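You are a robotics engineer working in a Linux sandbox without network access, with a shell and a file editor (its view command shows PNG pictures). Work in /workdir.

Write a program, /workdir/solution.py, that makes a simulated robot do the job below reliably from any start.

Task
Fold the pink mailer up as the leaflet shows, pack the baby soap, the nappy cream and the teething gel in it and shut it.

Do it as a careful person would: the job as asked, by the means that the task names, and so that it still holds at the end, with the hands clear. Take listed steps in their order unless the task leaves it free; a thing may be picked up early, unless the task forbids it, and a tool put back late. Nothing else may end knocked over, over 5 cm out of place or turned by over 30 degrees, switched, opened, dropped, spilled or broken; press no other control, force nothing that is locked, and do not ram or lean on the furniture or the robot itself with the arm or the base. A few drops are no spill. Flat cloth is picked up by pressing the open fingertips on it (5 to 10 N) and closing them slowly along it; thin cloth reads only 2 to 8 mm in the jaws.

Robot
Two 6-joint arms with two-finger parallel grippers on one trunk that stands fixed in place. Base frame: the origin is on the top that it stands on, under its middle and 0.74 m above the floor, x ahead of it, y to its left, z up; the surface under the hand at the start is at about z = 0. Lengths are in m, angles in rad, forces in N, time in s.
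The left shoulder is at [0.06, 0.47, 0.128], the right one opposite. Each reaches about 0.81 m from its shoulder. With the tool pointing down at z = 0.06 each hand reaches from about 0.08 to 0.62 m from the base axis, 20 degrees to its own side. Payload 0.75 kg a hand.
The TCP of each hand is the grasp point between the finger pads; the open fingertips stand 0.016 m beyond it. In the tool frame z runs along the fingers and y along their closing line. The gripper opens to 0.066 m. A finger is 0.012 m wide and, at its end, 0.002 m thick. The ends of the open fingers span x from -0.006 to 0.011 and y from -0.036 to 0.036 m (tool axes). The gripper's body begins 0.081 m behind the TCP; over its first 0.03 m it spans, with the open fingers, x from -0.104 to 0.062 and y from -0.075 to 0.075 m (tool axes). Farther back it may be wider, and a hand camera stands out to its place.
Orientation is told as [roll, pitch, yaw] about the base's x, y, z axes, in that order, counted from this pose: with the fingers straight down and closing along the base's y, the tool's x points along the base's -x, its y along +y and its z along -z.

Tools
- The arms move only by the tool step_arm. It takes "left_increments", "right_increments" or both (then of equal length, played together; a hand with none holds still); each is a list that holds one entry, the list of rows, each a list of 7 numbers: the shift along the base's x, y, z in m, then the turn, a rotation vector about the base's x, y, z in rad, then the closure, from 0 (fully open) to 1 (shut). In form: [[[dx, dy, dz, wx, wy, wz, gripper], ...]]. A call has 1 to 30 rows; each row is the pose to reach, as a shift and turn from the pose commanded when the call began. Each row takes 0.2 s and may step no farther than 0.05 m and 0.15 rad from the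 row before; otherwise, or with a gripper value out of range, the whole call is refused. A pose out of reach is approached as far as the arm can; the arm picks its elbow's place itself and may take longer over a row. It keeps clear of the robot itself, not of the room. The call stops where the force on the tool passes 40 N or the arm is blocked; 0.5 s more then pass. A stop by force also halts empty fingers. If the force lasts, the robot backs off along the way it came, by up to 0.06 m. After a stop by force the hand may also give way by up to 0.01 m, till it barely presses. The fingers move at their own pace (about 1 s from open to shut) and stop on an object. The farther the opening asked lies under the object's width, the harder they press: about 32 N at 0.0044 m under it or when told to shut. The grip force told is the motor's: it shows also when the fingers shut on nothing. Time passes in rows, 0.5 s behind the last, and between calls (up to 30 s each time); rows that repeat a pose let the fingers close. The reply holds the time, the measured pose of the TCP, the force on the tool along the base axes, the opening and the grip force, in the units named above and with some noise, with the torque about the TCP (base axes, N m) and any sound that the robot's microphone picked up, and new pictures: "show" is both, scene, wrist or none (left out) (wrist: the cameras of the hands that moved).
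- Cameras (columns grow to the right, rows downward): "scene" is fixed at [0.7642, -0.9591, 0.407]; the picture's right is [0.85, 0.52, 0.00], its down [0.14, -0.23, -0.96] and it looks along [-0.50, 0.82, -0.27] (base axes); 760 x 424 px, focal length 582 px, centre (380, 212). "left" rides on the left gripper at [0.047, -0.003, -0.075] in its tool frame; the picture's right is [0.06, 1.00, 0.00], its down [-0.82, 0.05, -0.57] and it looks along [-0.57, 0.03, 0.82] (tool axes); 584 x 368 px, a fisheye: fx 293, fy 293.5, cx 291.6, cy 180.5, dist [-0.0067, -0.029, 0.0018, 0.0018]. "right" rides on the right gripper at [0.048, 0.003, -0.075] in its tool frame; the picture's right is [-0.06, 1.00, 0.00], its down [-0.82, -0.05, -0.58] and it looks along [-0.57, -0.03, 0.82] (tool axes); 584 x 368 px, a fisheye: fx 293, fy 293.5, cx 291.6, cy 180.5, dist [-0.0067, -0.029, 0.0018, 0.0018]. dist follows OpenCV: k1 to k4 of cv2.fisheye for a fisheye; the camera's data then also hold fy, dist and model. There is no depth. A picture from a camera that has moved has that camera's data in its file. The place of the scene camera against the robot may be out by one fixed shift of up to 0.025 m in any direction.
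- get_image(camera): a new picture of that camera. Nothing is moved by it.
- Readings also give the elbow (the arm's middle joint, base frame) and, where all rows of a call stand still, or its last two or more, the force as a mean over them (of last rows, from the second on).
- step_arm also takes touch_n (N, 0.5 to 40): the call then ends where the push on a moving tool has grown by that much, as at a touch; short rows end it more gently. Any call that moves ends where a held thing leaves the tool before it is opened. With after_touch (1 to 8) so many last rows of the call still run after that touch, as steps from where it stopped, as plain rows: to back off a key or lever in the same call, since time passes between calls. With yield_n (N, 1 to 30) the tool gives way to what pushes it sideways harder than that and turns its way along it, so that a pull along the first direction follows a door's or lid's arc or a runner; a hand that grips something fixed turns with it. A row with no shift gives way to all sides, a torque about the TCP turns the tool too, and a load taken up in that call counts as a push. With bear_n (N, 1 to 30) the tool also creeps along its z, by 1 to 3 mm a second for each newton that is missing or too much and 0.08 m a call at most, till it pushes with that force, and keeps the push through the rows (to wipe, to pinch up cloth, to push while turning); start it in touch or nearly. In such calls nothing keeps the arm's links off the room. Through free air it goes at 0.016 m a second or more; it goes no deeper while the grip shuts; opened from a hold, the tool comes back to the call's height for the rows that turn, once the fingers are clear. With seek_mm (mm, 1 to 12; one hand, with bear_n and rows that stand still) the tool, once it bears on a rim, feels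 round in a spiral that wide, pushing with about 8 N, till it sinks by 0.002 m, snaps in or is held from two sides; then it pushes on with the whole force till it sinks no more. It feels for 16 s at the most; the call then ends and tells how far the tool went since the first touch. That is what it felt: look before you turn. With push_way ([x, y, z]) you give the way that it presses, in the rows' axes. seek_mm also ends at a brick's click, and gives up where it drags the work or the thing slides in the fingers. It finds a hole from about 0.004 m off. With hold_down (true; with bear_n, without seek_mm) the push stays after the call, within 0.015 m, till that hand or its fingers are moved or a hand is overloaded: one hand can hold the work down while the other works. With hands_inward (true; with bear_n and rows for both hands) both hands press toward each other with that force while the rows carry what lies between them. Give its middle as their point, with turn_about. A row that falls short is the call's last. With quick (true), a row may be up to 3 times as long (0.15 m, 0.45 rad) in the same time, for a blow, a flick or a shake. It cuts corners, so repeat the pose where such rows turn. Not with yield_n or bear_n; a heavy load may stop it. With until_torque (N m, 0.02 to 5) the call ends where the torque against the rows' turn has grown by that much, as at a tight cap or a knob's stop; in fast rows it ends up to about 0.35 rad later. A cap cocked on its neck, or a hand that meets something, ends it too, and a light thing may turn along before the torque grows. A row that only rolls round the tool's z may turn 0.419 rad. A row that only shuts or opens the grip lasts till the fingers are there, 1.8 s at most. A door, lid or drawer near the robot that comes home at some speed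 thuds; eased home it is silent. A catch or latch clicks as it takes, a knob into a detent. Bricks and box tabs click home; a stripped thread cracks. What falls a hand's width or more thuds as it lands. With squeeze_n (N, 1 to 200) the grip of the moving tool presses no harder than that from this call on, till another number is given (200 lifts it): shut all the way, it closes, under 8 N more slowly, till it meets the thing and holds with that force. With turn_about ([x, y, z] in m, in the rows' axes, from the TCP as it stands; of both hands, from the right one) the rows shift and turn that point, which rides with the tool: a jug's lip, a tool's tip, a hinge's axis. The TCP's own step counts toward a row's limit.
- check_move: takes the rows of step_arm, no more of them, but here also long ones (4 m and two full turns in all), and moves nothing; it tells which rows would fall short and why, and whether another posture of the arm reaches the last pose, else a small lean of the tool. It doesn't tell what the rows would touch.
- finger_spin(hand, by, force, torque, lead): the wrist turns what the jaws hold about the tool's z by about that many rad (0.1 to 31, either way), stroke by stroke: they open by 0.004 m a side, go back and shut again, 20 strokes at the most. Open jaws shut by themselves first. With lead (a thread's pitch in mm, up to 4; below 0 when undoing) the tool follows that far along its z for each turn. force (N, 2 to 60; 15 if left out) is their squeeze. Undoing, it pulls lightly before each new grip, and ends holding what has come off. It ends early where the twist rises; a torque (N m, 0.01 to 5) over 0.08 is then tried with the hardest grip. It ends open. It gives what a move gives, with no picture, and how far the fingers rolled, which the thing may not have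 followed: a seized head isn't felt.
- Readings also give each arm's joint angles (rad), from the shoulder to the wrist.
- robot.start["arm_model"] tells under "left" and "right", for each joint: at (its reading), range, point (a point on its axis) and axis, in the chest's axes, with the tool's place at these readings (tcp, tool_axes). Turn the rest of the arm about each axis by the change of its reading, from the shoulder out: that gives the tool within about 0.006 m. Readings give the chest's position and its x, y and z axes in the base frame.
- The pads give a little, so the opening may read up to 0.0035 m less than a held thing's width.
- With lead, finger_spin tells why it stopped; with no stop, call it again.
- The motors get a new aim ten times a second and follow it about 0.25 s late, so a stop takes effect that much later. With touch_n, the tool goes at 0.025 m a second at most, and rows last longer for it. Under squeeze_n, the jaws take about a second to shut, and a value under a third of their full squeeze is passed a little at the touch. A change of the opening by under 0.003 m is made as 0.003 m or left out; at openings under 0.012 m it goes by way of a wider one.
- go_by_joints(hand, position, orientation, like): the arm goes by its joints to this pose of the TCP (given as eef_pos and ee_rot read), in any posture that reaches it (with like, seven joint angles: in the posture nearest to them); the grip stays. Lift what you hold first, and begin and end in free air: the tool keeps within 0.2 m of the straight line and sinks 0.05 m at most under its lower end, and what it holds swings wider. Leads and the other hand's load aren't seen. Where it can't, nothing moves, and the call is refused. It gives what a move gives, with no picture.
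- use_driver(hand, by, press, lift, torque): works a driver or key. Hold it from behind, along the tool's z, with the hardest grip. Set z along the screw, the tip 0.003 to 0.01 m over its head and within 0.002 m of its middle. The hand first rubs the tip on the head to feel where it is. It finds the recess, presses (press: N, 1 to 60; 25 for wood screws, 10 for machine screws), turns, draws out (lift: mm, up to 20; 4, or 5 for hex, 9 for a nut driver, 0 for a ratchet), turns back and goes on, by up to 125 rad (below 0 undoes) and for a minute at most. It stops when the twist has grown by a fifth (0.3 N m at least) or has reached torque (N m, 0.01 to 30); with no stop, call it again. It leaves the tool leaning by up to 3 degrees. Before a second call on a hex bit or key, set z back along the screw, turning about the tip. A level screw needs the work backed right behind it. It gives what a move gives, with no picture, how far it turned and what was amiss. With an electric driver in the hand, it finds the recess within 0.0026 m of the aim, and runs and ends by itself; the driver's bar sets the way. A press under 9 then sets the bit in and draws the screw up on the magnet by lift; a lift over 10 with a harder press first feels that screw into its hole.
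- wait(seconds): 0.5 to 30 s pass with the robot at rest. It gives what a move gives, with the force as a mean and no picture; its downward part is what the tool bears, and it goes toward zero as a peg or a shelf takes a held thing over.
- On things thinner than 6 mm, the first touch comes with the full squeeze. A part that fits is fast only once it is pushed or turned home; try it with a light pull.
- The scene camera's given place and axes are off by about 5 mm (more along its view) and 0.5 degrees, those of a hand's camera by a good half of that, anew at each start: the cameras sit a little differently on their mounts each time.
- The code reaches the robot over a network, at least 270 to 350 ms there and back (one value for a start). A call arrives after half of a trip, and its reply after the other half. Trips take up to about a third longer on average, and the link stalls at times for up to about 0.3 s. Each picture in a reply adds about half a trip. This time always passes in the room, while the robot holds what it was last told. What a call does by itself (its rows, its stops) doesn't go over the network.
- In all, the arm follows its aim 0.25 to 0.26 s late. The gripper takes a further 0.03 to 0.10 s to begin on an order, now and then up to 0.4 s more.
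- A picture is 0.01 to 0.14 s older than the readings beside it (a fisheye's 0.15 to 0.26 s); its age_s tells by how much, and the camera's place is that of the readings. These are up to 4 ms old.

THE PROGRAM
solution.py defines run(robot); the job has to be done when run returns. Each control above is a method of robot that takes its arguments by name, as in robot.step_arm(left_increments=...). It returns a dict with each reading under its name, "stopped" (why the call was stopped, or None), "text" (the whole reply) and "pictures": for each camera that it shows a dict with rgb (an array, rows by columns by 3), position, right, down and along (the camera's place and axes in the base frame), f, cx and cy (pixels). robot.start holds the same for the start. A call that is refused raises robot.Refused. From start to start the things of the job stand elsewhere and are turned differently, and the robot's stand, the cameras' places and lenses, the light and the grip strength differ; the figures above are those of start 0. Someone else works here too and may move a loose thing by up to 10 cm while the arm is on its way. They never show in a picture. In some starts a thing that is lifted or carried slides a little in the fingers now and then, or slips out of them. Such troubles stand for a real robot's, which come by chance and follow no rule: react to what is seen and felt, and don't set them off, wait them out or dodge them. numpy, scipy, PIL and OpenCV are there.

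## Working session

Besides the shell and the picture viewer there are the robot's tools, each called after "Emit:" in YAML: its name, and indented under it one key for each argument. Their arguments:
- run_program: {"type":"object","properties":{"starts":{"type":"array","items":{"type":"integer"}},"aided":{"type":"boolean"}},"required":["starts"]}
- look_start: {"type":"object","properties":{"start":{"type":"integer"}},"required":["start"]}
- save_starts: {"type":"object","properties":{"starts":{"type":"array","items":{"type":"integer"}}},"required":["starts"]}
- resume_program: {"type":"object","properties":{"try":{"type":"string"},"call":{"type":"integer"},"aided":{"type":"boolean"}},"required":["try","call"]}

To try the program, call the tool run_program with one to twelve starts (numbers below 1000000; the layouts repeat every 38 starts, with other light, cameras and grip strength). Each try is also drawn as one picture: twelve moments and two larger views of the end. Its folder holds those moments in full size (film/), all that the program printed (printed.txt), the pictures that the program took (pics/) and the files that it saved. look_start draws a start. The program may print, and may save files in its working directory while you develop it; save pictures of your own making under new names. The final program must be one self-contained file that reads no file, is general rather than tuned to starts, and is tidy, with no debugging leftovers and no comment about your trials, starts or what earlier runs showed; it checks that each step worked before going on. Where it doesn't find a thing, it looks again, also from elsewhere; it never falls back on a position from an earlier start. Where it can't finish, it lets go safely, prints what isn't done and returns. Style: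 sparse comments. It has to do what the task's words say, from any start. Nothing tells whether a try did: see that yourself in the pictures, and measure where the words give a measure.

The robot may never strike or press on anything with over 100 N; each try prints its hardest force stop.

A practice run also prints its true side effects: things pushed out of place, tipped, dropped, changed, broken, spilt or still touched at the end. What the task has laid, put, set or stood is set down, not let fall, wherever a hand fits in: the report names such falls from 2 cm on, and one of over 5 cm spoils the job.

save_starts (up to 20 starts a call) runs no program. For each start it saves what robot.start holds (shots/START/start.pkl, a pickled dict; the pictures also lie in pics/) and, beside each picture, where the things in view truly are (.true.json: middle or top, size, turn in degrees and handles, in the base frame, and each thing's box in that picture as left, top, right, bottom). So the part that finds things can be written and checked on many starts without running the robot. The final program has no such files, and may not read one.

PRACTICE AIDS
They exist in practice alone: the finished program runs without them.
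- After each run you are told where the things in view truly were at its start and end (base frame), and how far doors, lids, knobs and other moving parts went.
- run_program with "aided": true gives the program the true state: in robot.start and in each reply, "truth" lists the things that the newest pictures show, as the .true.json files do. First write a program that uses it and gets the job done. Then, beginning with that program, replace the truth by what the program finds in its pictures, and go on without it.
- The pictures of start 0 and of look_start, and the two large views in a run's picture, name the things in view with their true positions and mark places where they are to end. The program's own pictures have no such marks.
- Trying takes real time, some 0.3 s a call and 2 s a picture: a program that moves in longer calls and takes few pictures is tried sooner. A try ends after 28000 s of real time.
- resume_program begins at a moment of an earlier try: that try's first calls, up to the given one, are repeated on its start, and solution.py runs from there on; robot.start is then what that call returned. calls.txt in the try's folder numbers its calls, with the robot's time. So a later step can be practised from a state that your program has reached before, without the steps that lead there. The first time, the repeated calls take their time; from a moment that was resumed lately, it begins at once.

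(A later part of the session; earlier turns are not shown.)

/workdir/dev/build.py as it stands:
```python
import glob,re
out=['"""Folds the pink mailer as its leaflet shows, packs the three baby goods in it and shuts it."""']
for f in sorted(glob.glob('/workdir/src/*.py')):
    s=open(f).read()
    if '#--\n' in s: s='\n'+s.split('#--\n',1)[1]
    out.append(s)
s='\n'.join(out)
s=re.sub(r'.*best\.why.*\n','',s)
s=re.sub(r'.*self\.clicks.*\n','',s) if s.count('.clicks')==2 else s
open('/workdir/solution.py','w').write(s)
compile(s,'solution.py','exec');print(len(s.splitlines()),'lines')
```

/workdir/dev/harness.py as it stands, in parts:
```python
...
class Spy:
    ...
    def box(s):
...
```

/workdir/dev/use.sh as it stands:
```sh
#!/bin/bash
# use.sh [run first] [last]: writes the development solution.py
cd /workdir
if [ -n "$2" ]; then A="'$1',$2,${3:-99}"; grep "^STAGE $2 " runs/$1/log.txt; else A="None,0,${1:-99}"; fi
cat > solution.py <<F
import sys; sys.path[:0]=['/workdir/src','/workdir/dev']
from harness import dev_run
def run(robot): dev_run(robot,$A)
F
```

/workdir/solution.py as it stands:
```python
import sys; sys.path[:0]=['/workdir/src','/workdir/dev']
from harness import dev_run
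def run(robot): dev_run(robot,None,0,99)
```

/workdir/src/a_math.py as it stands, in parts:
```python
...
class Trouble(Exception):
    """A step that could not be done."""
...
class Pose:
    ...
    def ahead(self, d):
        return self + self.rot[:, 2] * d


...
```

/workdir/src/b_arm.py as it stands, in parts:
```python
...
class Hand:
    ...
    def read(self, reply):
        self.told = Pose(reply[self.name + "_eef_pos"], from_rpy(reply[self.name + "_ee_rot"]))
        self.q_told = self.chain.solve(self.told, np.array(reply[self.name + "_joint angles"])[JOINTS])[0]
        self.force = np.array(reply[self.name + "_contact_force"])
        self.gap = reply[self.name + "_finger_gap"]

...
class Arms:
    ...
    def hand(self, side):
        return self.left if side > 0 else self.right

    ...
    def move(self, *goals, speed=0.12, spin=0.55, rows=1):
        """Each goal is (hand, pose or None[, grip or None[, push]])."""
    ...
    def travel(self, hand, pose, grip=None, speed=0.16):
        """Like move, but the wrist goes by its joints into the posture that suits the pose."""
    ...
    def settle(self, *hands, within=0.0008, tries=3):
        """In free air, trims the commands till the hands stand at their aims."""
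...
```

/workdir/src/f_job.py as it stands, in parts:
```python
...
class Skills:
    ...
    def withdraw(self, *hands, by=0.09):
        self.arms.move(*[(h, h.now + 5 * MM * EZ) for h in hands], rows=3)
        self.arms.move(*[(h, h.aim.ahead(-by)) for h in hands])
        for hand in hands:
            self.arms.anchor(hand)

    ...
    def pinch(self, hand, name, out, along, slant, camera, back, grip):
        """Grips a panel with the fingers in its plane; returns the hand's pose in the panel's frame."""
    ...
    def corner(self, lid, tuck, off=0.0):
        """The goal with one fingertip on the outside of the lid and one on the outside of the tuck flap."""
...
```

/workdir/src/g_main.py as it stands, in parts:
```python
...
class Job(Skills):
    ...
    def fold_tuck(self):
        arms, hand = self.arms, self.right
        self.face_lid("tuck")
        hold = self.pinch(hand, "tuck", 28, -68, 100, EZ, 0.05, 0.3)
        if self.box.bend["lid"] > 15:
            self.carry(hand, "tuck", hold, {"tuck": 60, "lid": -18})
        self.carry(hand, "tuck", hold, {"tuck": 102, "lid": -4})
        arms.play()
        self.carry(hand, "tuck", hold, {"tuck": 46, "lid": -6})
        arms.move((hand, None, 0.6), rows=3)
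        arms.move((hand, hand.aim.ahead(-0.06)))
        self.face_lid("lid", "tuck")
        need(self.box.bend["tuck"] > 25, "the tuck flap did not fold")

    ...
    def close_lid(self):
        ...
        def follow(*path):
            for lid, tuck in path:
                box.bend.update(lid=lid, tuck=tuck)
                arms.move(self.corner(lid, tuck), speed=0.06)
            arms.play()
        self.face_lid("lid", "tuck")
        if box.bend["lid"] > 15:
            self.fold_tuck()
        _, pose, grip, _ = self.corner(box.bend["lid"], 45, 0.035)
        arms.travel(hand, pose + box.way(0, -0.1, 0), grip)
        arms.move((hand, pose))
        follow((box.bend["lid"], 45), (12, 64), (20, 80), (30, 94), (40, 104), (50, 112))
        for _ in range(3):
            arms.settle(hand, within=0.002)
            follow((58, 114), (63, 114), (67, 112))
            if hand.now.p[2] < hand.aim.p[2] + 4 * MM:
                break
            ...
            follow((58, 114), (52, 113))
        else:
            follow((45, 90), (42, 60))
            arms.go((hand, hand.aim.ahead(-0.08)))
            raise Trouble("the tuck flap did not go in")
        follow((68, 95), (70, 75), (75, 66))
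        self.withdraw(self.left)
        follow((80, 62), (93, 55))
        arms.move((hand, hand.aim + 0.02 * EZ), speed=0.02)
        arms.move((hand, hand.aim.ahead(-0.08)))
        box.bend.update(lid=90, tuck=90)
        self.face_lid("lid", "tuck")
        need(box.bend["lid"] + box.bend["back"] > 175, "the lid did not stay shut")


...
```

```bash
cd /workdir && for r in 056_start31 056_start5 056_start26 056_start2 055_start7 055_start20; do echo == $r; awk '/^STAGE 12/{f=1} f' runs/$r/log.txt | grep -E "follow|close_lid|TROUBLE|withdraw|heard|stopped" | sed -E 's/ (F|B|fe|be|o|t|i)[+-]=[0-9-]+//g' | cut -c1-200; done
```

```text
== 056_start31
LOOK[723] close_lid r 0.79 0.7 (250,31) y0.6 lid=1 tuck=45 err(-0.8,-0.8,0.0)/95/86/90/83
 [725] follow:407 r@(20,-42,115) e(1,-1,1) F(0,1,4) g39.3 | box(248,34,2) y0.7 B=91 F=92 lid=42 tuck=116 w+=99 w-=94
 [726] follow:407 r@(33,-42,93) e(2,-1,4) F(2,0,4) g39.4 | box(248,34,2) y0.7 B=91 F=92 lid=58 tuck=115 w+=104 w-=94
 [727] follow:407 r@(49,-43,83) e(3,-1,2) F(1,0,4) g54.6 | box(248,35,2) y1.1 B=91 F=92 lid=68 tuck=72 w+=117 w-=94
 [728] withdraw:82 l@(17,144,140) e(1,-1,0) F(1,0,-2) g52.2 | box(248,35,2) y0.7 B=91 F=90 lid=69 tuck=72 w+=93 w-=94
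 [729] follow:407 r@(52,-42,55) e(3,-1,5) F(-2,-3,7) g55.1 | box(248,35,2) y0.7 B=91 F=91 lid=84 tuck=67 w-=94
LOOK[734] close_lid r 0.79 0.9 (254,25) y0.4 lid=46 tuck=64 err(-0.9,-0.9,-0.2)/95/83/85/90/96
TROUBLE need:18 the lid did not stay shut
LOOK[757] close_lid r 0.65 0.8 (253,25) y1.0 lid=45 tuck=64 err(-0.9,-0.7,0.1)/94/85/90/83
LOOK[759] close_lid r 0.72 0.7 (253,24) y1.0 lid=45 tuck=64 err(-0.7,-1.1,0.0)/94/85/90 F=95/91
 [777] follow:407 r@(10,-39,112) e(-9,2,-3) F(-3,-2,2) g38.8 | box(250,28,2) y0.7 B=91 F=93 lid=65 tuck=59 w+=96 w-=94
 [778] close_lid:416 r@(14,-38,114) e(-6,3,0) F(-1,1,2) g38.6 | box(250,28,2) y0.7 B=91 F=93 lid=64 tuck=59 w+=96 w-=94
 [779] close_lid:416 r@(16,-42,112) e(-3,-1,-2) F(1,3,0) g38.8 | box(250,29,2) y0.8 B=91 F=93 lid=66 tuck=59 w+=97 w-=94
 [780] close_lid:416 r@(16,-42,112) e(-3,-1,-2) F(-3,-1,0) g38.8 | box(250,29,2) y0.8 B=91 F=93 lid=66 tuck=59 w+=97 w-=94
 [781] follow:407 r@(29,-41,91) e(-2,1,2) F(-4,-2,1) g38.6 | box(250,29,2) y0.8 B=91 F=93 lid=82 tuck=59 w+=95 w-=94
 [782] follow:407 r@(57,-45,84) e(11,-4,2) F(0,1,1) g51.3 | box(250,28,2) y0.7 B=91 F=93 lid=78 tuck=59 w+=93 w-=94
 [783] withdraw:82 l@(19,149,141) e(1,0,-1) F(-2,-1,-2) g52.5 | box(250,28,2) y0.8 B=91 F=90 lid=71 tuck=59 w+=93 w-=94
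 [784] follow:407 r@(58,-44,55) e(9,-2,5) F(-3,-3,4) g54.7 | box(250,28,2) y0.8 B=92 F=90 lid=85 tuck=59 w+=93 w-=94
LOOK[789] close_lid r 0.77 0.9 (260,16) y1.4 lid=48 tuck=64 err(-0.8,-0.8,-0.4) w+=96/93/94/83/85/90/96
TROUBLE need:18 the lid did not stay shut
LOOK[812] close_lid r 0.53 0.8 (260,14) y1.4 lid=46 tuck=120 err(-0.5,-1.2,-0.4) w+=98/95/94/85/90 tuck=120/64
LOOK[812] close_lid r 0.53 0.8 (260,14) y1.4 lid=46 tuck=120 err(-0.5,-1.2,-0.4) w+=98/95/94/85/90 tuck=120/64
LOOK[814] close_lid r 0.71 0.7 (260,14) y1.6 lid=47 tuck=64 err(-0.7,-1.6,-0.3) w+=98/95/94/85/90 F=95/90
 [832] follow:407 r@(12,-38,112) e(-7,3,-2) F(-2,0,2) g39.1 | box(256,18,2) y1.8 B=91 F=91 lid=65 tuck=60 w+=101 w-=94
 [833] close_lid:416 r@(12,-38,113) e(-7,3,-1) F(-1,1,2) g39.1 | box(256,18,2) y1.8 B=91 F=91 lid=64 tuck=60 w+=101 w-=94
 [834] close_lid:416 r@(14,-40,113) e(-5,2,-1) F(1,4,1) g39.1 | box(256,18,2) y1.8 B=91 F=91 lid=65 tuck=60 w+=101 w-=94
 [835] close_lid:416 r@(17,-40,115) e(-2,1,1) F(-2,0,0) g39.1 | box(256,18,2) y1.8 B=91 F=91 lid=64 tuck=60 w+=101 w-=94
 [836] follow:407 r@(31,-41,93) e(0,1,4) F(-2,-2,1) g39.3 | box(256,18,2) y1.8 B=91 F=91 lid=80 tuck=60 w+=97 w-=94
 [837] follow:407 r@(57,-45,84) e(11,-3,2) F(-2,-1,1) g54.2 | box(256,18,2) y1.8 B=91 F=91 lid=78 tuck=60 w+=93 w-=94
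 [838] withdraw:82 l@(17,147,140) e(0,-1,-1) F(-1,0,-2) g53.2 | box(256,18,2) y1.8 B=91 F=90 lid=70 tuck=60 w+=93 w-=94
 [839] follow:407 r@(58,-44,55) e(9,-2,5) F(-3,-3,4) g54.6 | box(256,18,2) y1.8 B=91 F=90 lid=85 tuck=59 w+=93 w-=94
LOOK[844] close_lid r 0.75 0.9 (264,7) y1.8 lid=48 tuck=63 err(-0.8,-0.9,-0.3) w+=99/93/94/83/85/90/96
TROUBLE need:18 the lid did not stay shut
LOOK[869] close_lid r 0.69 0.9 (264,5) y1.9 lid=46 tuck=65 err(-0.6,-0.8,-0.1) w+=99/93/94/85/90
 [886] follow:407 r@(13,-39,112) e(-6,2,-3) F(-2,-1,1) g38.8 | box(259,8,2) y1.1 B=91 F=91 lid=65 tuck=58 w+=96 w-=94
 [887] close_lid:416 r@(14,-40,112) e(-6,2,-3) F(0,2,0) g38.8 | box(259,8,2) y1.1 B=91 F=91 lid=65 tuck=58 w+=96 w-=94
 [888] close_lid:416 r@(17,-40,116) e(-2,1,1) F(-2,1,0) g38.8 | box(259,8,2) y1.1 B=91 F=91 lid=64 tuck=58 w+=96 w-=94
 [889] close_lid:416 r@(17,-41,116) e(-2,1,1) F(1,3,0) g38.8 | box(259,8,2) y1.1 B=91 F=91 lid=64 tuck=58 w+=96 w-=94
 [890] follow:407 r@(30,-41,93) e(-1,0,3) F(-2,-2,2) g38.8 | box(259,8,2) y1.1 B=92 F=91 lid=80 tuck=58 w+=94 w-=94
 [891] follow:407 r@(55,-45,85) e(9,-4,2) F(-2,-1,2) g52.7 | box(259,8,2) y1.1 B=91 F=91 lid=77 tuck=58 w+=93 w-=94
 [892] withdraw:82 l@(18,149,140) e(1,0,-1) F(1,-1,-2) g53.0 | box(259,8,2) y1.5 B=91 F=90 lid=70 tuck=61 w+=93 w-=94
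 [893] follow:407 r@(57,-44,55) e(8,-2,4) F(-3,-2,3) g55.9 | box(259,8,2) y1.2 B=92 F=90 lid=85 tuck=60 w+=93 w-=94
LOOK[898] close_lid r 0.80 0.9 (265,0) y0.9 lid=48 tuck=64 err(-0.7,-0.9,-0.3) w+=98/93/94/83/85/90/96
TROUBLE need:18 the lid did not stay shut
== 056_start5
LOOK[625] close_lid r 0.82 0.7 (251,29) y0.3 lid=0 tuck=46 err(-0.7,1.5,0.2)/86/93/90/82
 [627] follow:407 r@(26,-38,116) e(5,0,3) F(2,-1,5) g39.0 | box(253,27,2) y0.0 B=91 F=91 lid=49 tuck=113 w+=95 w-=92
 [628] close_lid:416 r@(21,-40,112) e(0,-2,-2) F(3,1,4) g39.0 | box(253,27,2) y0.0 B=91 F=92 lid=48 tuck=122 w+=95 w-=92
 [629] close_lid:416 r@(21,-40,111) e(-1,-1,-2) F(1,-4,2) g39.0 | box(253,27,2) y0.0 B=91 F=92 lid=45 tuck=121 w+=95 w-=92
 [630] close_lid:416 r@(21,-39,112) e(-1,-1,-2) F(2,-2,1) g39.3 | box(253,27,2) y0.0 B=91 F=92 lid=45 tuck=121 w+=95 w-=92
 [631] follow:407 r@(31,-37,92) e(-2,2,4) F(1,-3,4) g39.3 | box(253,27,2) y0.0 B=91 F=91 lid=59 tuck=121 w+=95 w-=92
 [632] follow:407 r@(47,-36,84) e(0,3,3) F(-1,0,2) g54.6 | box(253,27,2) y0.2 B=91 F=90 lid=68 tuck=79 w+=94 w-=92
 [633] withdraw:82 l@(18,146,141) e(1,-1,-1) F(1,0,-1) g52.3 | box(253,27,2) y0.4 B=91 F=90 lid=69 tuck=78 w+=94 w-=92
 [634] follow:407 r@(51,-36,58) e(1,3,9) F(-2,-3,7) g55.4 | box(253,27,2) y0.4 B=91 F=91 lid=84 tuck=71 w-=92
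LOOK[639] close_lid r 0.80 0.9 (259,14) y1.1 lid=46 tuck=70 err(-0.3,1.0,0.2)/86/82/97/90 F=90/93
TROUBLE need:18 the lid did not stay shut
LOOK[662] close_lid r 0.74 0.8 (259,14) y1.1 lid=45 tuck=71 err(-0.1,0.8,0.1)/86/90/82
 [678] follow:407 r@(22,-38,117) e(3,0,1) F(2,-2,3) g40.3 | box(257,11,2) y-0.3 B=90 F=93 lid=52 tuck=115 w+=96 w-=92
 [679] close_lid:416 r@(21,-38,116) e(1,0,0) F(3,0,4) g40.3 | box(256,11,2) y-1.1 B=90 F=93 lid=52 tuck=118 w+=96 w-=92
 [680] follow:407 r@(32,-37,91) e(-3,0,1) F(-1,-4,2) g39.8 | box(254,10,2) y-1.8 B=90 F=93 lid=62 tuck=116 w+=96 w-=92
 [681] follow:407 r@(48,-35,82) e(-2,1,-1) F(-2,-2,3) g54.6 | box(254,10,2) y-2.0 B=91 F=89 lid=70 tuck=103 w+=96 w-=92
 [682] withdraw:82 l@(14,153,139) e(-1,-1,1) F(0,0,-2) g52.0 | box(254,10,2) y-2.1 B=91 F=89 lid=70 tuck=103 w+=96 w-=92
 [683] follow:407 r@(52,-35,54) e(-3,1,2) F(-2,-1,4) g54.6 | box(254,10,2) y-2.3 B=91 F=89 lid=87 tuck=92 w-=92
LOOK[688] close_lid r 0.88 0.7 (252,12) y-2.0 lid=87 tuck=90 err(-0.5,1.1,0.0)/86/82/90/97
== 056_start26
LOOK[674] close_lid r 0.80 0.8 (251,34) y-1.2 lid=1 tuck=44 err(-1.2,0.1,0.1)/94/86/90
 [676] follow:407 r@(20,-39,116) e(1,1,2) F(1,-1,4) g41.1 | box(251,32,2) y-1.1 B=91 F=92 lid=45 tuck=116 w+=96 w-=97
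 [677] close_lid:416 r@(17,-41,114) e(-2,-1,0) F(2,2,4) g39.5 | box(251,32,2) y-1.1 B=91 F=92 lid=42 tuck=122 w+=96 w-=96
 [678] close_lid:416 r@(18,-41,112) e(-1,-1,-2) F(2,-1,5) g40.0 | box(251,32,2) y-1.1 B=91 F=92 lid=44 tuck=120 w+=96 w-=96
   [679] stopped in row 2 (right hand): the held thing left the tool; the commanded pose is now the measured one
 [681] close_lid:416 l@(15,91,67) e(0,0,0) F(1,-5,15) g53.3 | r@(19,-40,113) e(0,0,-2) F(1,-1,2) g40.0 | box(251,32,2) y-1.1 B=91 F=92 lid=44 tuck=120 w+=96 w-=96
 [681] close_lid:416 r@(19,-40,113) e(0,0,-2) F(1,-1,2) g40.0 | box(251,32,2) y-1.1 B=91 F=92 lid=44 tuck=120 w+=96 w-=96
 [682] follow:407 r@(29,-39,89) e(-2,1,1) F(0,-5,2) g39.5 | box(251,32,2) y-1.1 B=91 F=92 lid=60 tuck=122 w+=96 w-=96
 [683] follow:407 r@(44,-39,83) e(-2,2,1) F(-2,-2,4) g52.0 | box(251,32,2) y-1.2 B=91 F=90 lid=70 tuck=104 w+=105 w-=96
 [684] withdraw:82 l@(19,144,148) e(3,-3,6) F(0,0,-1) g53.0 | box(252,31,2) y-0.3 B=91 F=90 lid=70 tuck=103 w+=96 w-=96
 [686] follow:407 r@(48,-39,53) e(0,1,3) F(-1,-2,4) g55.4 | box(252,31,2) y-0.4 B=91 F=89 lid=88 tuck=92 w-=96
LOOK[691] close_lid r 0.87 0.8 (253,33) y-0.4 lid=88 tuck=91 err(-0.9,0.3,-0.1)/94/86/90
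== 056_start2
LOOK[692] close_lid r 0.77 0.7 (249,28) y-0.7 lid=-0 tuck=43 err(-2.0,1.5,0.5)/85/94/90
 [694] follow:407 r@(25,-39,114) e(5,-1,1) F(2,0,2) g41.2 | box(253,27,2) y-1.1 B=91 F=91 lid=49 tuck=108 w+=98 w-=93
 [695] close_lid:416 r@(24,-40,113) e(3,-1,0) F(3,2,4) g41.2 | box(253,27,2) y-1.1 B=91 F=91 lid=49 tuck=111 w+=98 w-=93
 [696] close_lid:416 r@(22,-40,112) e(1,-1,-1) F(5,2,2) g41.2 | box(253,27,2) y-1.1 B=91 F=92 lid=49 tuck=114 w+=98 w-=93
 [697] follow:407 r@(32,-39,88) e(0,-1,1) F(2,-3,4) g38.9 | box(253,27,2) y-1.1 B=90 F=92 lid=64 tuck=115 w+=104 w-=93
 [698] follow:407 r@(43,-37,81) e(-4,2,1) F(0,0,5) g54.6 | box(253,27,2) y-1.1 B=91 F=90 lid=71 tuck=103 w+=117 w-=93
 [699] withdraw:82 l@(14,146,141) e(0,0,0) F(1,0,-2) g52.9 | box(253,27,2) y-1.0 B=91 F=90 lid=72 tuck=102 w+=93 w-=93
 [700] follow:407 r@(47,-39,50) e(-3,0,2) F(-2,-2,3) g54.6 | box(253,27,2) y-1.0 B=91 F=89 lid=91 tuck=88 w-=93
LOOK[705] close_lid r 0.89 0.7 (248,29) y-0.6 lid=90 tuck=90 err(-2.1,1.2,0.6)/87/90
== 055_start7
LOOK[651] close_lid r 0.86 0.8 (221,24) y1.2 lid=3 tuck=39 err(-2.4,-0.1,0.5)/81/98/90/84
 [653] follow:401 r@(22,-40,113) e(1,0,1) F(1,-2,4) g39.4 | box(219,23,2) y0.8 B=91 F=92 lid=46 tuck=113 w+=92 w-=94
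 [654] follow:401 r@(31,-39,89) e(-2,1,2) F(1,-2,3) g39.8 | box(219,23,2) y0.8 B=91 F=92 lid=62 tuck=117 w+=92 w-=94
 [655] follow:401 r@(49,-38,49) e(-1,1,2) F(-2,-2,3) g54.4 | box(219,23,2) y0.5 B=91 F=89 lid=90 tuck=89 w+=92 w-=94
LOOK[660] close_lid r 0.87 0.8 (221,24) y1.1 lid=90 tuck=90 err(-1.6,-0.2,0.5)/82/98/90/84
 [661] withdraw:81 l@(13,156,136) e(0,0,1) F(0,0,-1) g53.0 | box(218,23,2) y0.6 B=92 F=91 lid=89 w-=94
== 055_start20
LOOK[656] close_lid r 0.65 0.8 (246,39) y2.2 lid=1 tuck=39 err(-0.6,3.1,-0.1)/95/85/81
LOOK[658] close_lid r 0.74 0.7 (246,39) y2.1 lid=1 tuck=40 err(-0.7,2.5,-0.1)/95/85
 [660] follow:401 r@(20,-38,117) e(0,0,3) F(2,-1,4) g39.4 | box(252,37,2) y2.2 B=91 F=92 lid=45 tuck=112 w+=96 w-=92
 [661] close_lid:410 r@(20,-38,114) e(0,0,0) F(0,-2,4) g39.4 | box(252,37,2) y2.2 B=91 F=92 lid=46 tuck=114 w+=96 w-=92
 [662] follow:401 r@(33,-38,89) e(0,0,0) F(2,-3,3) g39.4 | box(251,37,2) y1.9 B=91 F=91 lid=63 tuck=114 w+=96 w-=92
 [663] follow:401 r@(50,-37,50) e(-1,1,1) F(-2,-1,2) g54.7 | box(251,37,2) y2.0 B=91 F=89 lid=90 tuck=89 w+=96 w-=92
LOOK[668] close_lid r 0.86 0.8 (246,37) y1.8 lid=90 tuck=90 err(-0.6,0.0,-0.2)/95/85/81
 [669] withdraw:81 l@(17,154,139) e(0,0,-1) F(-1,0,-1) g52.8 | box(251,37,2) y2.0 B=92 F=91 lid=89 w+=96 w-=92
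```

```bash
cd /workdir && awk '/^STAGE 12/{f=1} f' runs/056_start31/log.txt | sed -E 's/ (F|B|fe|be|o|t|i)[+-]=[0-9/-]+//g' | grep -E "^ ?(LOOK)?\[(77[0-7]|82[4-9]|83[0-2]|88[0-6])\]" | cut -c1-200; echo;  awk '/^STAGE 12/{f=1} f' runs/056_start5/log.txt | sed -E 's/ (F|B|fe|be|o|t|i)[+-]=[0-9/-]+//g' | grep -E "^ ?(LOOK)?\[(67[0-8])\]" | cut -c1-200; cat src/e_see.py
```

```text
 [770] pinch:148 r@(46,-69,128) e(-4,1,-2) F(1,1,0) g1.9 | box(250,28,2) y0.7 B=90 F=92 lid=45 tuck=65 w+=93 w-=94
 [771] fold_tuck:286 r@(-34,-68,167) e(-1,1,-1) F(3,4,-4) g2.0 | box(250,28,2) y0.6 B=88 F=90 tuck=94 w+=93 w-=94
 [773] look:36 r@(-21,-166,149) e(-3,0,-1) F(-2,-1,-1) g65.5 | box(250,28,2) y0.6 B=89 F=90 lid=3 w+=93 w-=94
LOOK[775] fold_tuck r 0.77 0.7 (252,25) y0.9 lid=5 tuck=53 err(-0.8,-1.5,0.3)
 [777] follow:407 r@(10,-39,112) e(-9,2,-3) F(-3,-2,2) g38.8 | box(250,28,2) y0.7 B=91 F=93 lid=65 tuck=59 w+=96 w-=94
 [824] pinch:147 r@(53,-71,127) e(2,-1,0) F(3,1,-2) g45.2 | box(257,18,2) y1.8 B=90 F=93 lid=47 tuck=64 w+=95 w-=93
 [825] pinch:148 r@(46,-68,127) e(-5,2,0) F(1,1,0) g1.9 | box(257,18,2) y1.8 B=90 F=93 lid=45 tuck=66 w+=95 w-=94
 [826] fold_tuck:286 r@(-33,-68,167) e(-1,2,0) F(3,5,-4) g2.0 | box(256,18,2) y1.2 B=88 F=90 tuck=93 w+=93 w-=94
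 [828] look:36 r@(-23,-167,150) e(-3,0,0) F(-2,-1,-2) g66.0 | box(256,18,2) y1.8 B=89 F=90 lid=3 w+=93 w-=94
LOOK[830] fold_tuck r 0.73 0.7 (258,15) y1.6 lid=6 tuck=55 err(-1.3,-1.1,-0.2) w+=98/93
 [832] follow:407 r@(12,-38,112) e(-7,3,-2) F(-2,0,2) g39.1 | box(256,18,2) y1.8 B=91 F=91 lid=65 tuck=60 w+=101 w-=94
 [882] look:36 r@(-18,-166,149) e(-2,0,-1) F(-1,-1,-1) g65.8 | box(260,8,2) y1.2 B=89 F=90 lid=3 w+=93 w-=94
LOOK[884] fold_tuck r 0.78 0.8 (262,4) y1.3 lid=6 tuck=49 err(-1.0,-1.2,0.1) w+=98/93 lid=6/3
 [886] follow:407 r@(13,-39,112) e(-6,2,-3) F(-2,-1,1) g38.8 | box(259,8,2) y1.1 B=91 F=91 lid=65 tuck=58 w+=96 w-=94

 [670] pinch:148 r@(48,-67,126) e(-1,0,0) F(1,2,1) g1.8 | box(260,12,2) y0.7 B=91 F=92 lid=43 tuck=72 w+=96 w-=92
 [672] fold_tuck:286 r@(-28,-67,169) e(1,0,1) F(2,4,-4) g2.1 | box(258,11,2) y-0.1 B=88 F=91 tuck=94 w+=96 w-=92
 [674] look:36 r@(-15,-163,150) e(-1,0,0) F(-2,-1,-1) g66.0 | box(258,11,2) y-0.1 B=89 F=90 w+=96 w-=92
LOOK[676] fold_tuck r 0.81 0.7 (256,13) y0.1 lid=8 tuck=65 err(-0.5,1.6,0.1) lid=8/2
 [678] follow:407 r@(22,-38,117) e(3,0,1) F(2,-2,3) g40.3 | box(257,11,2) y-0.3 B=90 F=93 lid=52 tuck=115 w+=96 w-=92
from d_box import *
#--
def grown(mask, size):
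    return cv2.dilate(mask.astype(np.uint8), np.ones((size, size), np.uint8)) > 0


def opened(mask, size):
    return grown(~grown(~mask, size), size)


def patches(mask):
    count, labels = cv2.connectedComponents(grown(mask, 7).astype(np.uint8))
    sizes = np.bincount(labels[opened(mask, 2)], minlength=count)
    return [np.argwhere((labels == k) & mask)[:, ::-1] for k in np.flatnonzero(sizes > 40) if k]


def hulls(mask):
    filled = np.zeros(mask.shape, np.uint8)
    for patch in patches(mask):
        cv2.fillConvexPoly(filled, cv2.convexHull(patch.astype(np.int32)), 1)
    return filled > 0


def sample(image, uv, outside=0.0):
    return map_coordinates(image.astype(np.float32), [uv[..., 1], uv[..., 0]], order=1, cval=outside)


def nudged(thing, x, y, yaw):
    return thing.placed(Pose(thing.pose.p + (x, y, 0), turn(EZ * yaw) @ thing.pose.rot))


class Picture(View):
    """A view sorted by colours; what is dark may be an arm that hides something."""

    def __init__(self, data, hand=None):
        super().__init__(data, hand)
        self.sort()

    def sort(self):
        rgb = cv2.GaussianBlur(self.rgb.astype(np.float32), (0, 0), 1.0) + 4
        red, blue = np.log(rgb[..., 0] / rgb[..., 1]), np.log(rgb[..., 2] / rgb[..., 1])
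        card = (red > 0.12) & (blue > -0.08) & (red + blue > 0.18) & (rgb[..., 0] > 110)
        if getattr(self.hand, "balance", None) is None and card.sum() > 2000:
            self.hand.balance = vec(222, 176, 189) / np.median(rgb[card], 0)
        r, g, b = np.moveaxis(rgb * (1 if self.hand.balance is None else self.hand.balance), 2, 0)
        red, blue, magenta = np.log(r / g), np.log(b / g), r + b - 2 * g
        glare = (rgb[..., 0] > 240) & (rgb[..., 0] > rgb[..., 1] + 12) & (rgb[..., 2] > rgb[..., 1] - 6)
        pale = (rgb[..., 1] > 235) & (rgb[..., 2] < rgb[..., 1] - 16) & (rgb[..., 0] < rgb[..., 1] + 8)
        least, most = np.min((r, g, b), 0), np.max((r, g, b), 0)
        self.white = least > 205
        shaded = (red > 0.33) & (blue > -0.15) & (r > g + 16)
        pink = opened((red > 0.12) & (blue > -0.07) & (red + blue > 0.17) & (r > 75) | shaded | glare, 3)
        yellow = (blue < -0.16) & (red < np.minimum(-0.25 * blue, 0.18)) & (g > 90) | (blue < -0.6) & (red < -0.38 * blue) & (g > 35)
        self.dark = opened((most < 70) & (most < least + 18), 7) | self.fingers()
        self.masks = {"pink": grown(pink, 3) & (magenta > 0.5 * cv2.dilate(magenta, np.ones((7, 7)))) & ~self.dark,
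                      "yellow": hulls(yellow & (red > 0.2 * blue) | pale),
                      "blue": hulls((red < -0.14) & ((blue > 0.06) & (b > 80) & (b > r + 35) | (blue > 0.3) & (b > r + 22))),
                      "green": hulls((red < -0.15) & (blue < -0.1) & (g > r + 12))}

    def fingers(self):
        corners = np.array([(7, -1, 1), (7, 3, 1), (-6, -1, 0), (-31, -1, -60), (-26, -1, -90), (-26, 60, -100), (20, 22, -58), (5, 60, -85)])
        seen = [self.lens((self.in_tool.inv() @ TIP)((corners * MM + EY * self.gap / 2) * (1, s, 1) - self.hand.mount[:3])) for s in (1, -1)]
        return self.cover([cv2.convexHull(uv.astype(np.float32))[:, 0] for uv in seen])

    def cover(self, loops, shrink=1):
        mask = np.zeros(self.rgb[::shrink, ::shrink].shape[:2], np.uint8)
        for loop in loops:
            cv2.fillPoly(mask, [np.round(loop * 8 / shrink).astype(np.int32)], 1, shift=3)
        return mask > 0

    def loops(self, thing, camera=None):
        camera = camera or self.pose
        faces = list(thing.faces(camera.p))
        return np.split(self.lens(camera.inv()(np.vstack(faces))), np.cumsum([len(f) for f in faces])[:-1])

    def spots(self, packet):
        """The places on the table where a packet's colour is seen."""
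        places = [self.at_height(patch.mean(0), 0.018) for patch in patches(self.masks[packet.colour])]
        return [p for p in places if -0.2 < p[0] < 0.42 and -0.35 < p[1] < 0.5]

    def overlap(self, thing):
        """How many pixels of the thing's outline have its colour, and how many plainly have not."""
        cover, mask = self.cover(self.loops(thing), 2), self.masks[thing.colour][::2, ::2]
        return vec((cover & mask).sum(), (cover & ~mask & ~(self.dark | self.white)[::2, ::2]).sum())

    def edges(self, loops, colour, span):
        """For the points of an outline: which lie free, their normals, and how far along these the edge is seen."""
        uv = np.vstack(loops)
        normals = []
        for loop in loops:
            along = np.roll(loop, -1, 0) - np.roll(loop, 1, 0)
            normal = along[:, ::-1] * (1, -1)
            normals.append(normal * np.sign((normal * loop).sum()) / (np.hypot(*along.T)[:, None] + 1e-9))
        normals = np.vstack(normals)
        cover, hidden = self.cover(loops), grown(self.dark, 7)
        blocked = sample(cover, uv + 2.5 * normals) + sample(cover, uv + 5 * normals) + sample(hidden, uv, 1)
        free = np.flatnonzero((blocked < 0.1) & (sample(cover, uv - 5 * normals) > 0.9))
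        uv, normals = uv[free], normals[free]
        offsets = np.arange(-span, span + 1.0)
        line = uv[:, None] + normals[:, None] * offsets[:, None]
        soft = cv2.GaussianBlur(self.masks[colour].astype(np.float32), (0, 0), 1.5)
        level = sample(soft, line) - 0.5
        slope = level[:, :-1] - level[:, 1:]
        steepest = sample(np.hypot(*np.gradient(soft)), line)[:, 1:]
        found = (level[:, :-1] > 0) & (level[:, 1:] <= 0) & (slope > 0.85 * steepest) & (sample(hidden, line, 1)[:, 1:] == 0)
        gaps = np.where(found, offsets[:-1] + level[:, :-1] / np.maximum(slope, 1e-3), np.inf)
        return free, normals, gaps[np.arange(len(gaps)), np.abs(gaps).argmin(1)]


def fit(pictures, model, x, spans, slack=1.0):
    """Moves an outline onto the edges seen. model(x, picture) gives the thing and the camera, x counts in
    standard deviations. Returns x, its deviations, and for each picture the matched and the free points."""
    n = len(x)
    x = np.r_[x, np.zeros(6 * len(pictures))]

    def loops(x, k):
        thing, camera = model(x[:n], pictures[k])
        play = x[n + 6 * k:n + 6 * k + 6] * slack
        return pictures[k].loops(thing, Pose(camera.p + 0.5 * MM * play[:3], turn(0.002 * play[3:]) @ camera.rot))
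    for span in spans:
        rows, gaps, counts = [], [], []
        for k, picture in enumerate(pictures):
            outline = loops(x, k)
            free, normals, gap = picture.edges(outline, model(x[:n], picture)[0].colour, span)
            near = np.isfinite(gap)
            row = np.zeros((near.sum(), len(x)))
            for j in [*range(n), *range(n + 6 * k, n + 6 * k + 6)]:
                moved = np.vstack(loops(x + 1e-3 * np.eye(len(x))[j], k)) - np.vstack(outline)
                row[:, j] = 1e3 * (moved[free] * normals).sum(1)[near]
            rows.append(row)
            gaps.append(gap[near])
            counts.append(((np.abs(gap) < 2.5).sum(), len(gap)))
        rows, gaps, step = np.vstack(rows), np.concatenate(gaps), np.zeros(len(x))
        for scale in np.array([1, 0.5, 0.25, 0.25, 0.25]) * span:
            weighted = rows.T * 0.2 / (1 + ((gaps - rows @ step) / scale) ** 2) / max(1, span / 4) ** 2
            spread = np.linalg.inv(weighted @ rows + np.eye(len(x)))
            step = spread @ (weighted @ gaps - x)
        x = x + step
    return x[:n], np.sqrt(np.diag(spread))[:n], np.array(counts)


def likeness(pictures, thing):
    return sum(picture.overlap(thing) @ (1, -1) for picture in pictures)


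def search(pictures, guesses, step):
    """The best of the guesses, each slid and turned on the table for as long as it fits better."""
    found = []
    for thing in sorted(guesses, key=lambda thing: -likeness(pictures, thing))[:3]:
        best = likeness(pictures, thing)
        for size in (1, 0.5, 0.25, 0.12):
            for _ in range(12):
                before = best
                for move in np.vstack([np.eye(3), -np.eye(3)]) * (step, step, 0.2) * size:
                    score = likeness(pictures, nudged(thing, *move))
                    if score > best:
                        best, thing = score, nudged(thing, *move)
                if best == before:
                    break
        found.append((best, thing))
    return max(found, key=lambda pair: pair[0])[1]


def calibrate(pictures, box):
    """Finds the errors of the joints' readings, the arms' bases and the cameras' mounts from views of the flat mailer."""
    spread = vec(25, 12, 12, 50, 35, 50, 4, 4, 2, 2, 2, 2, 4, 4, 4) / 1000

    def errors(x, hand):
        return np.split((x[3:18] if hand.side > 0 else x[18:]) * spread, (6, 9))

    def model(x, picture):
        return nudged(box, *x[:3] * (0.03, 0.03, 0.2)), picture.placed(*errors(x, picture.hand))
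    x = fit(pictures[:2], model, np.zeros(33), (30, 30, 20, 12, 6))[0]
    x, _, counts = fit(pictures, model, x, (30, 20, 12, 6, 4, 4))
    for picture in pictures:
        picture.hand.offsets, picture.hand.base, picture.hand.mount = errors(x, picture.hand)
    return model(x, pictures[0])[0], counts


def track(pictures, box, loose):
    """Fits the mailer to the pictures, as the first one's hand sees it. The loose creases may be at any angle.
    Returns it, the share of its outline that was found, and how far its place may be off."""
    for name in loose * 2:
        tried = [box] + [box.bent({name: a}) for a in np.arange(-40, 121, 8.0)]
        scores = np.array([likeness(pictures, guess) for guess in tried])
        box = tried[np.argmax(scores - [3 * abs(guess.bend[name] - box.bend[name]) for guess in tried])]
    spread = np.array([10 if name in loose else box.play(name) for name in PANELS])

    def model(x, picture):
        moved = nudged(box, *x[:3] * (0.008, 0.008, 0.05) + x[3:6] * (0.0015, 0.0015, 0.006) * (picture.hand is not pictures[0].hand))
        return moved.bent({name: box.bend[name] + d for name, d in zip(PANELS, x[6:] * spread)}), picture.pose
    x, deviations, counts = fit(pictures, model, np.zeros(6 + len(PANELS)), (24, 16, 10, 6, 4, 4))
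    return model(x, pictures[0])[0], counts[:, 0].sum() / (counts[:, 1].sum() + 20), (deviations[:3] * (0.008, 0.008, 0.005)).max()


def find_packet(pictures, packet):
    """Where a packet lies, on whichever face, or None."""
    spots = [p for picture in pictures for p in picture.spots(packet)]
    if not spots:
        return None
    ways = [Packet(packet.name, packet.colour, np.sort(packet.size)[list(order)]) for order in ((2, 1, 0), (2, 0, 1))]
    ways = [search(pictures, [way.placed(on_table(*p[:2], yaw) + 3.5 * MM * EZ) for p in spots for yaw in np.arange(8) * np.pi / 8], 0.008)
            for way in ways]
    best = ways[int(likeness(pictures, ways[1]) > 1.15 * likeness(pictures, ways[0]))]

    def model(x, picture):
        return nudged(best, *x * (0.005, 0.005, 0.15)), picture.pose
    x, _, counts = fit(pictures, model, np.zeros(3), (6, 4, 4), 0)
    best = model(x, pictures[0])[0]
    right, wrong = sum(picture.overlap(best) for picture in pictures)
    best.why = right, wrong, counts.sum(0)
    return best if right > 30 + 2 * wrong and counts[:, 0].sum() > 20 else None
```

```bash
cd /workdir && cat dev/sub.py && python3 - <<'E'
import sys;sys.path.insert(0,'dev')
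from sub import *
f='src/g_main.py';s=open(f).read()
s=s.replace('''        hold = self.pinch(hand, "tuck", 28, -68, 100, EZ, 0.05, 0.3)
''','''        rest = max(46, self.box.bend["tuck"])
        hold = self.pinch(hand, "tuck", 28, -68, 100, EZ, 0.05, 0.3)
''').replace('{"tuck": 46, "lid": -6}','{"tuck": rest, "lid": -6}')
a=s.index('        _, pose, grip, _ = self.corner(box.bend["lid"], 45, 0.035)');b=s.index('        arms.move((hand, hand.aim + 0.02 * EZ), speed=0.02)')
s=s[:a]+'''        rest = np.clip(box.bend["tuck"], 45, 65)
        _, pose, grip, _ = self.corner(box.bend["lid"], rest, 0.035)
        arms.travel(hand, pose + box.way(0, -0.1, 0), grip)
        arms.move((hand, pose))
        follow((box.bend["lid"], rest))
        box.bend["back"] = 91
        follow((14, rest + 6), (23, 76), (31, 92), (40, 104), (48, 112))
        for _ in range(3):
            arms.settle(hand, within=0.002)
            follow((56, 114), (63, 114), (69, 112))
            if hand.now.p[2] < hand.aim.p[2] + 7 * MM:
                break
            box.pose += box.way(-4 * MM, 0, 0)
            follow((56, 114), (50, 113))
        else:
            follow((45, 90), (42, 60))
            arms.go((hand, hand.aim.ahead(-0.08)))
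            raise Trouble("the tuck flap did not go in")
        follow((71, 95), (73, 75), (76, 66))
        self.withdraw(self.left)
        follow((82, 62), (92, 55))
        arms.settle(hand, within=0.002)
'''+s[b:]
open(f,'w').write(s)
E
python3 dev/dry.py 12 12 | tail -20; bash dev/use.sh 056_start31 12
```

```text
def sub(p,*pairs):
    p='/workdir/'+p;s=open(p).read()
    for a,b in pairs:
        assert a in s,(p,a)
        s=s.replace(a,b)
    open(p,'w').write(s)
def swap(p,first,nxt,text):
    p='/workdir/'+p;s=open(p).read();a=s.index(first);b=s.index(nxt,a+1)
    open(p,'w').write(s[:a]+text+s[b:])
STAGE 12 shut the lid call 386 clicks 0
LOOK[390] steadied l 0.93 0.8 (253,20) y
LOOK[398] close_lid r 0.88 0.7 (253,19) 
    follow:407 r finger/tuck=1; follow still l finger/wing+=1; follow still l finger/lid=4; withdraw still r finger/lid=3; withdraw still r finger/tuck=2
LOOK[410] close_lid r 0.84 0.8 (253,18) 
DONE

STAGE 12 shut the lid call 698 clicks 4
```

Emit:
resume_program:
  try: "056_start31"
  call: 698
  aided: true

```text
start 31: the program ran to its end; ended at 1337 s after 43 calls; force stops 0; side effects: none; picture: runs/057_start31/film.png
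truly, at the start (base frame, m): pink mailer middle [0.193, -0.059, 0.002], turned 128.0 degrees; baby soap middle [0.162, 0.242, 0.014], turned 91.0 degrees; pink mailer inside top [0.19, -0.061, 0.003], turned 128.0 degrees; nappy cream middle [0.08, 0.24, 0.014], turned 91.0 degrees; teething gel middle [0.0, 0.238, 0.013], turned 91.0 degrees; pink mailer left inner wall middle [0.314, -0.213, 0.002], turned to 0.0 degrees (shut 90.0, open 0.0); pink mailer left wall top middle [0.293, -0.187, 0.002], turned to 0.0 degrees (shut 90.0, open 0.0); pink mailer left back ear middle [0.199, -0.206, 0.002], turned to 0.0 degrees (shut 90.0, open 0.0); pink mailer left outer wall middle [0.272, -0.16, 0.002], turned to -0.0 degrees (shut 90.0, open 0.0); pink mailer left lid wing middle [0.124, -0.252, 0.002], turned to 0.0 degrees (shut 90.0, open 0.0); gift tray middle [0.08, 0.24, 0.006], turned 91.0 degrees; pink mailer left front ear middle [0.334, -0.1, 0.002], turned to -0.0 degrees (shut 90.0, open 0.0); pink mailer right front ear middle [0.186, 0.088, 0.002], turned to -0.0 degrees (shut 90.0, open 0.0)
truly, at the end (base frame, m): pink mailer middle [0.248, 0.034, 0.002], turned 91.0 degrees; pink mailer inside top [0.244, 0.034, 0.003], turned 91.0 degrees; pink mailer right wall top middle [0.247, 0.129, 0.062], turned to 94.7 degrees (shut 90.0, open 0.0); pink mailer right outer wall middle [0.247, 0.132, 0.032], turned to 89.6 degrees (shut 90.0, open 0.0); pink mailer right lid wing middle [0.246, 0.12, 0.038], turned to 92.9 degrees (shut 90.0, open 0.0); pink mailer right inner wall middle [0.247, 0.125, 0.032], turned to 84.6 degrees (shut 90.0, open 0.0); pink mailer left wall top middle [0.249, -0.061, 0.063], turned to 82.8 degrees (shut 90.0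, open 0.0); pink mailer left outer wall middle [0.249, -0.065, 0.032], turned to 89.6 degrees (shut 90.0, open 0.0); pink mailer left inner wall middle [0.249, -0.057, 0.033], turned to 96.5 degrees (shut 90.0, open 0.0); pink mailer left lid wing middle [0.248, -0.052, 0.038], turned to 93.6 degrees (shut 90.0, open 0.0); pink mailer lid middle [0.247, 0.034, 0.06], turned to 91.0 degrees (shut 90.0, open 0.0); gift tray middle [0.08, 0.24, 0.006], turned 91.0 degrees; pink mailer front wall middle [0.305, 0.035, 0.032], turned to 89.2 degrees (shut 90.0, open 0.0); pink mailer tuck flap middle [0.302, 0.035, 0.031], turned to 88.6 degrees (shut 90.0, open 0.0); pink mailer back wall middle [0.192, 0.033, 0.032], turned to 91.2 degrees (shut 90.0, open 0.0)
truly, parts that move: pink mailer left inner wall turns from 90 (shut) to 0 (open) degrees: 0 at the start, 0 to 103 on the way, 96.5 at the end; pink mailer left wall top turns from 90 (shut) to 0 (open) degrees: 0 at the start, -0.4 to 97.7 on the way, 82.8 at the end; pink mailer left back ear turns from 90 (shut) to 0 (open) degrees: 0 at the start, -31.1 to 172 on the way, 89.5 at the end; pink mailer left outer wall turns from 90 (shut) to 0 (open) degrees: -0 at the start, -0.4 to 90.4 on the way, 89.6 at the end; pink mailer left lid wing turns from 90 (shut) to 0 (open) degrees: 0 at the start, -29.8 to 172 on the way, 93.6 at the end; pink mailer left front ear turns from 90 (shut) to 0 (open) degrees: -0 at the start, -44.1 to 172 on the way, 89.5 at the end; pink mailer right front ear turns from 90 (shut) to 0 (open) degrees: -0 at the start, -44.1 to 172 on the way, 89.5 at the end; pink mailer front wall turns from 90 (shut) to 0 (open) degrees: 0 at the start, 0 to 151 on the way, 89.2 at the end
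```

```bash
cd /workdir && cat > dev/lid.sh <<'E'
#!/bin/bash
for d in /workdir/runs/$1*; do echo == ${d##*/}; awk '/^STAGE 12/{f=1} f' $d/log.txt | grep -E "follow|close_lid|TROUBLE|heard|stopped" | sed -E 's/ (fe|be|o|t|i)[+-]=[0-9/-]+//g; s/ w-=[0-9/]+//' | cut -c1-170; done
E
bash dev/lid.sh 057
```

```text
== 057_start31
LOOK[723] close_lid r 0.82 0.8 (250,30) y0.5 lid=1 tuck=46 err(-0.7,-1.5,0.4)
 [724] follow:408 r@(-50,-43,172) e(2,-1,-2) F(-2,-1,2) g57.0 | box(247,34,2) y0.1 B=90 F=90 tuck=46 w+=93
 [726] follow:408 r@(25,-43,113) e(1,-1,0) F(-1,-2,2) g39.8 | box(247,34,2) y0.0 B=92 F=91 lid=45 tuck=113 w+=98
 [727] follow:408 r@(36,-42,82) e(-1,-1,2) F(0,-2,2) g39.4 | box(247,34,2) y0.0 B=91 F=91 lid=65 tuck=116 w+=105
 [728] follow:408 r@(49,-43,78) e(-2,-2,4) F(0,0,3) g51.9 | box(247,34,2) y0.0 B=91 F=90 lid=71 tuck=103 w+=120
 [730] follow:408 r@(53,-44,48) e(1,-2,2) F(-2,-2,4) g54.7 | box(248,34,2) y0.9 B=91 F=89 lid=89 tuck=91
 [731] close_lid:433 r@(53,-43,45) e(2,-1,-1) F(1,1,3) g54.7 | box(248,34,2) y0.9 B=91 F=89 lid=91 tuck=89
LOOK[736] close_lid r 0.86 0.8 (250,31) y0.5 lid=90 tuck=90 err(-1.0,-1.1,-0.1)
```

```bash
cd /workdir && python3 dev/build.py && head -30 solution.py && python3 -c "import solution"
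```

```text
1420 lines
"""Folds the pink mailer as its leaflet shows, packs the three baby goods in it and shuts it."""
import re
from contextlib import suppress

import cv2
import numpy as np
from scipy.ndimage import map_coordinates
from scipy.optimize import least_squares
from scipy.spatial.transform import Rotation

MM = 0.001
DEG = np.pi / 180
EX, EY, EZ = np.eye(3)
DOWN = np.diag([-1.0, 1.0, -1.0])


class Trouble(Exception):
    """A step that could not be done."""


def vec(*v):
    return np.array(v, float)


def unit(v):
    v = np.asarray(v, float)
    return v / np.linalg.norm(v)


def cross(a, b):
```

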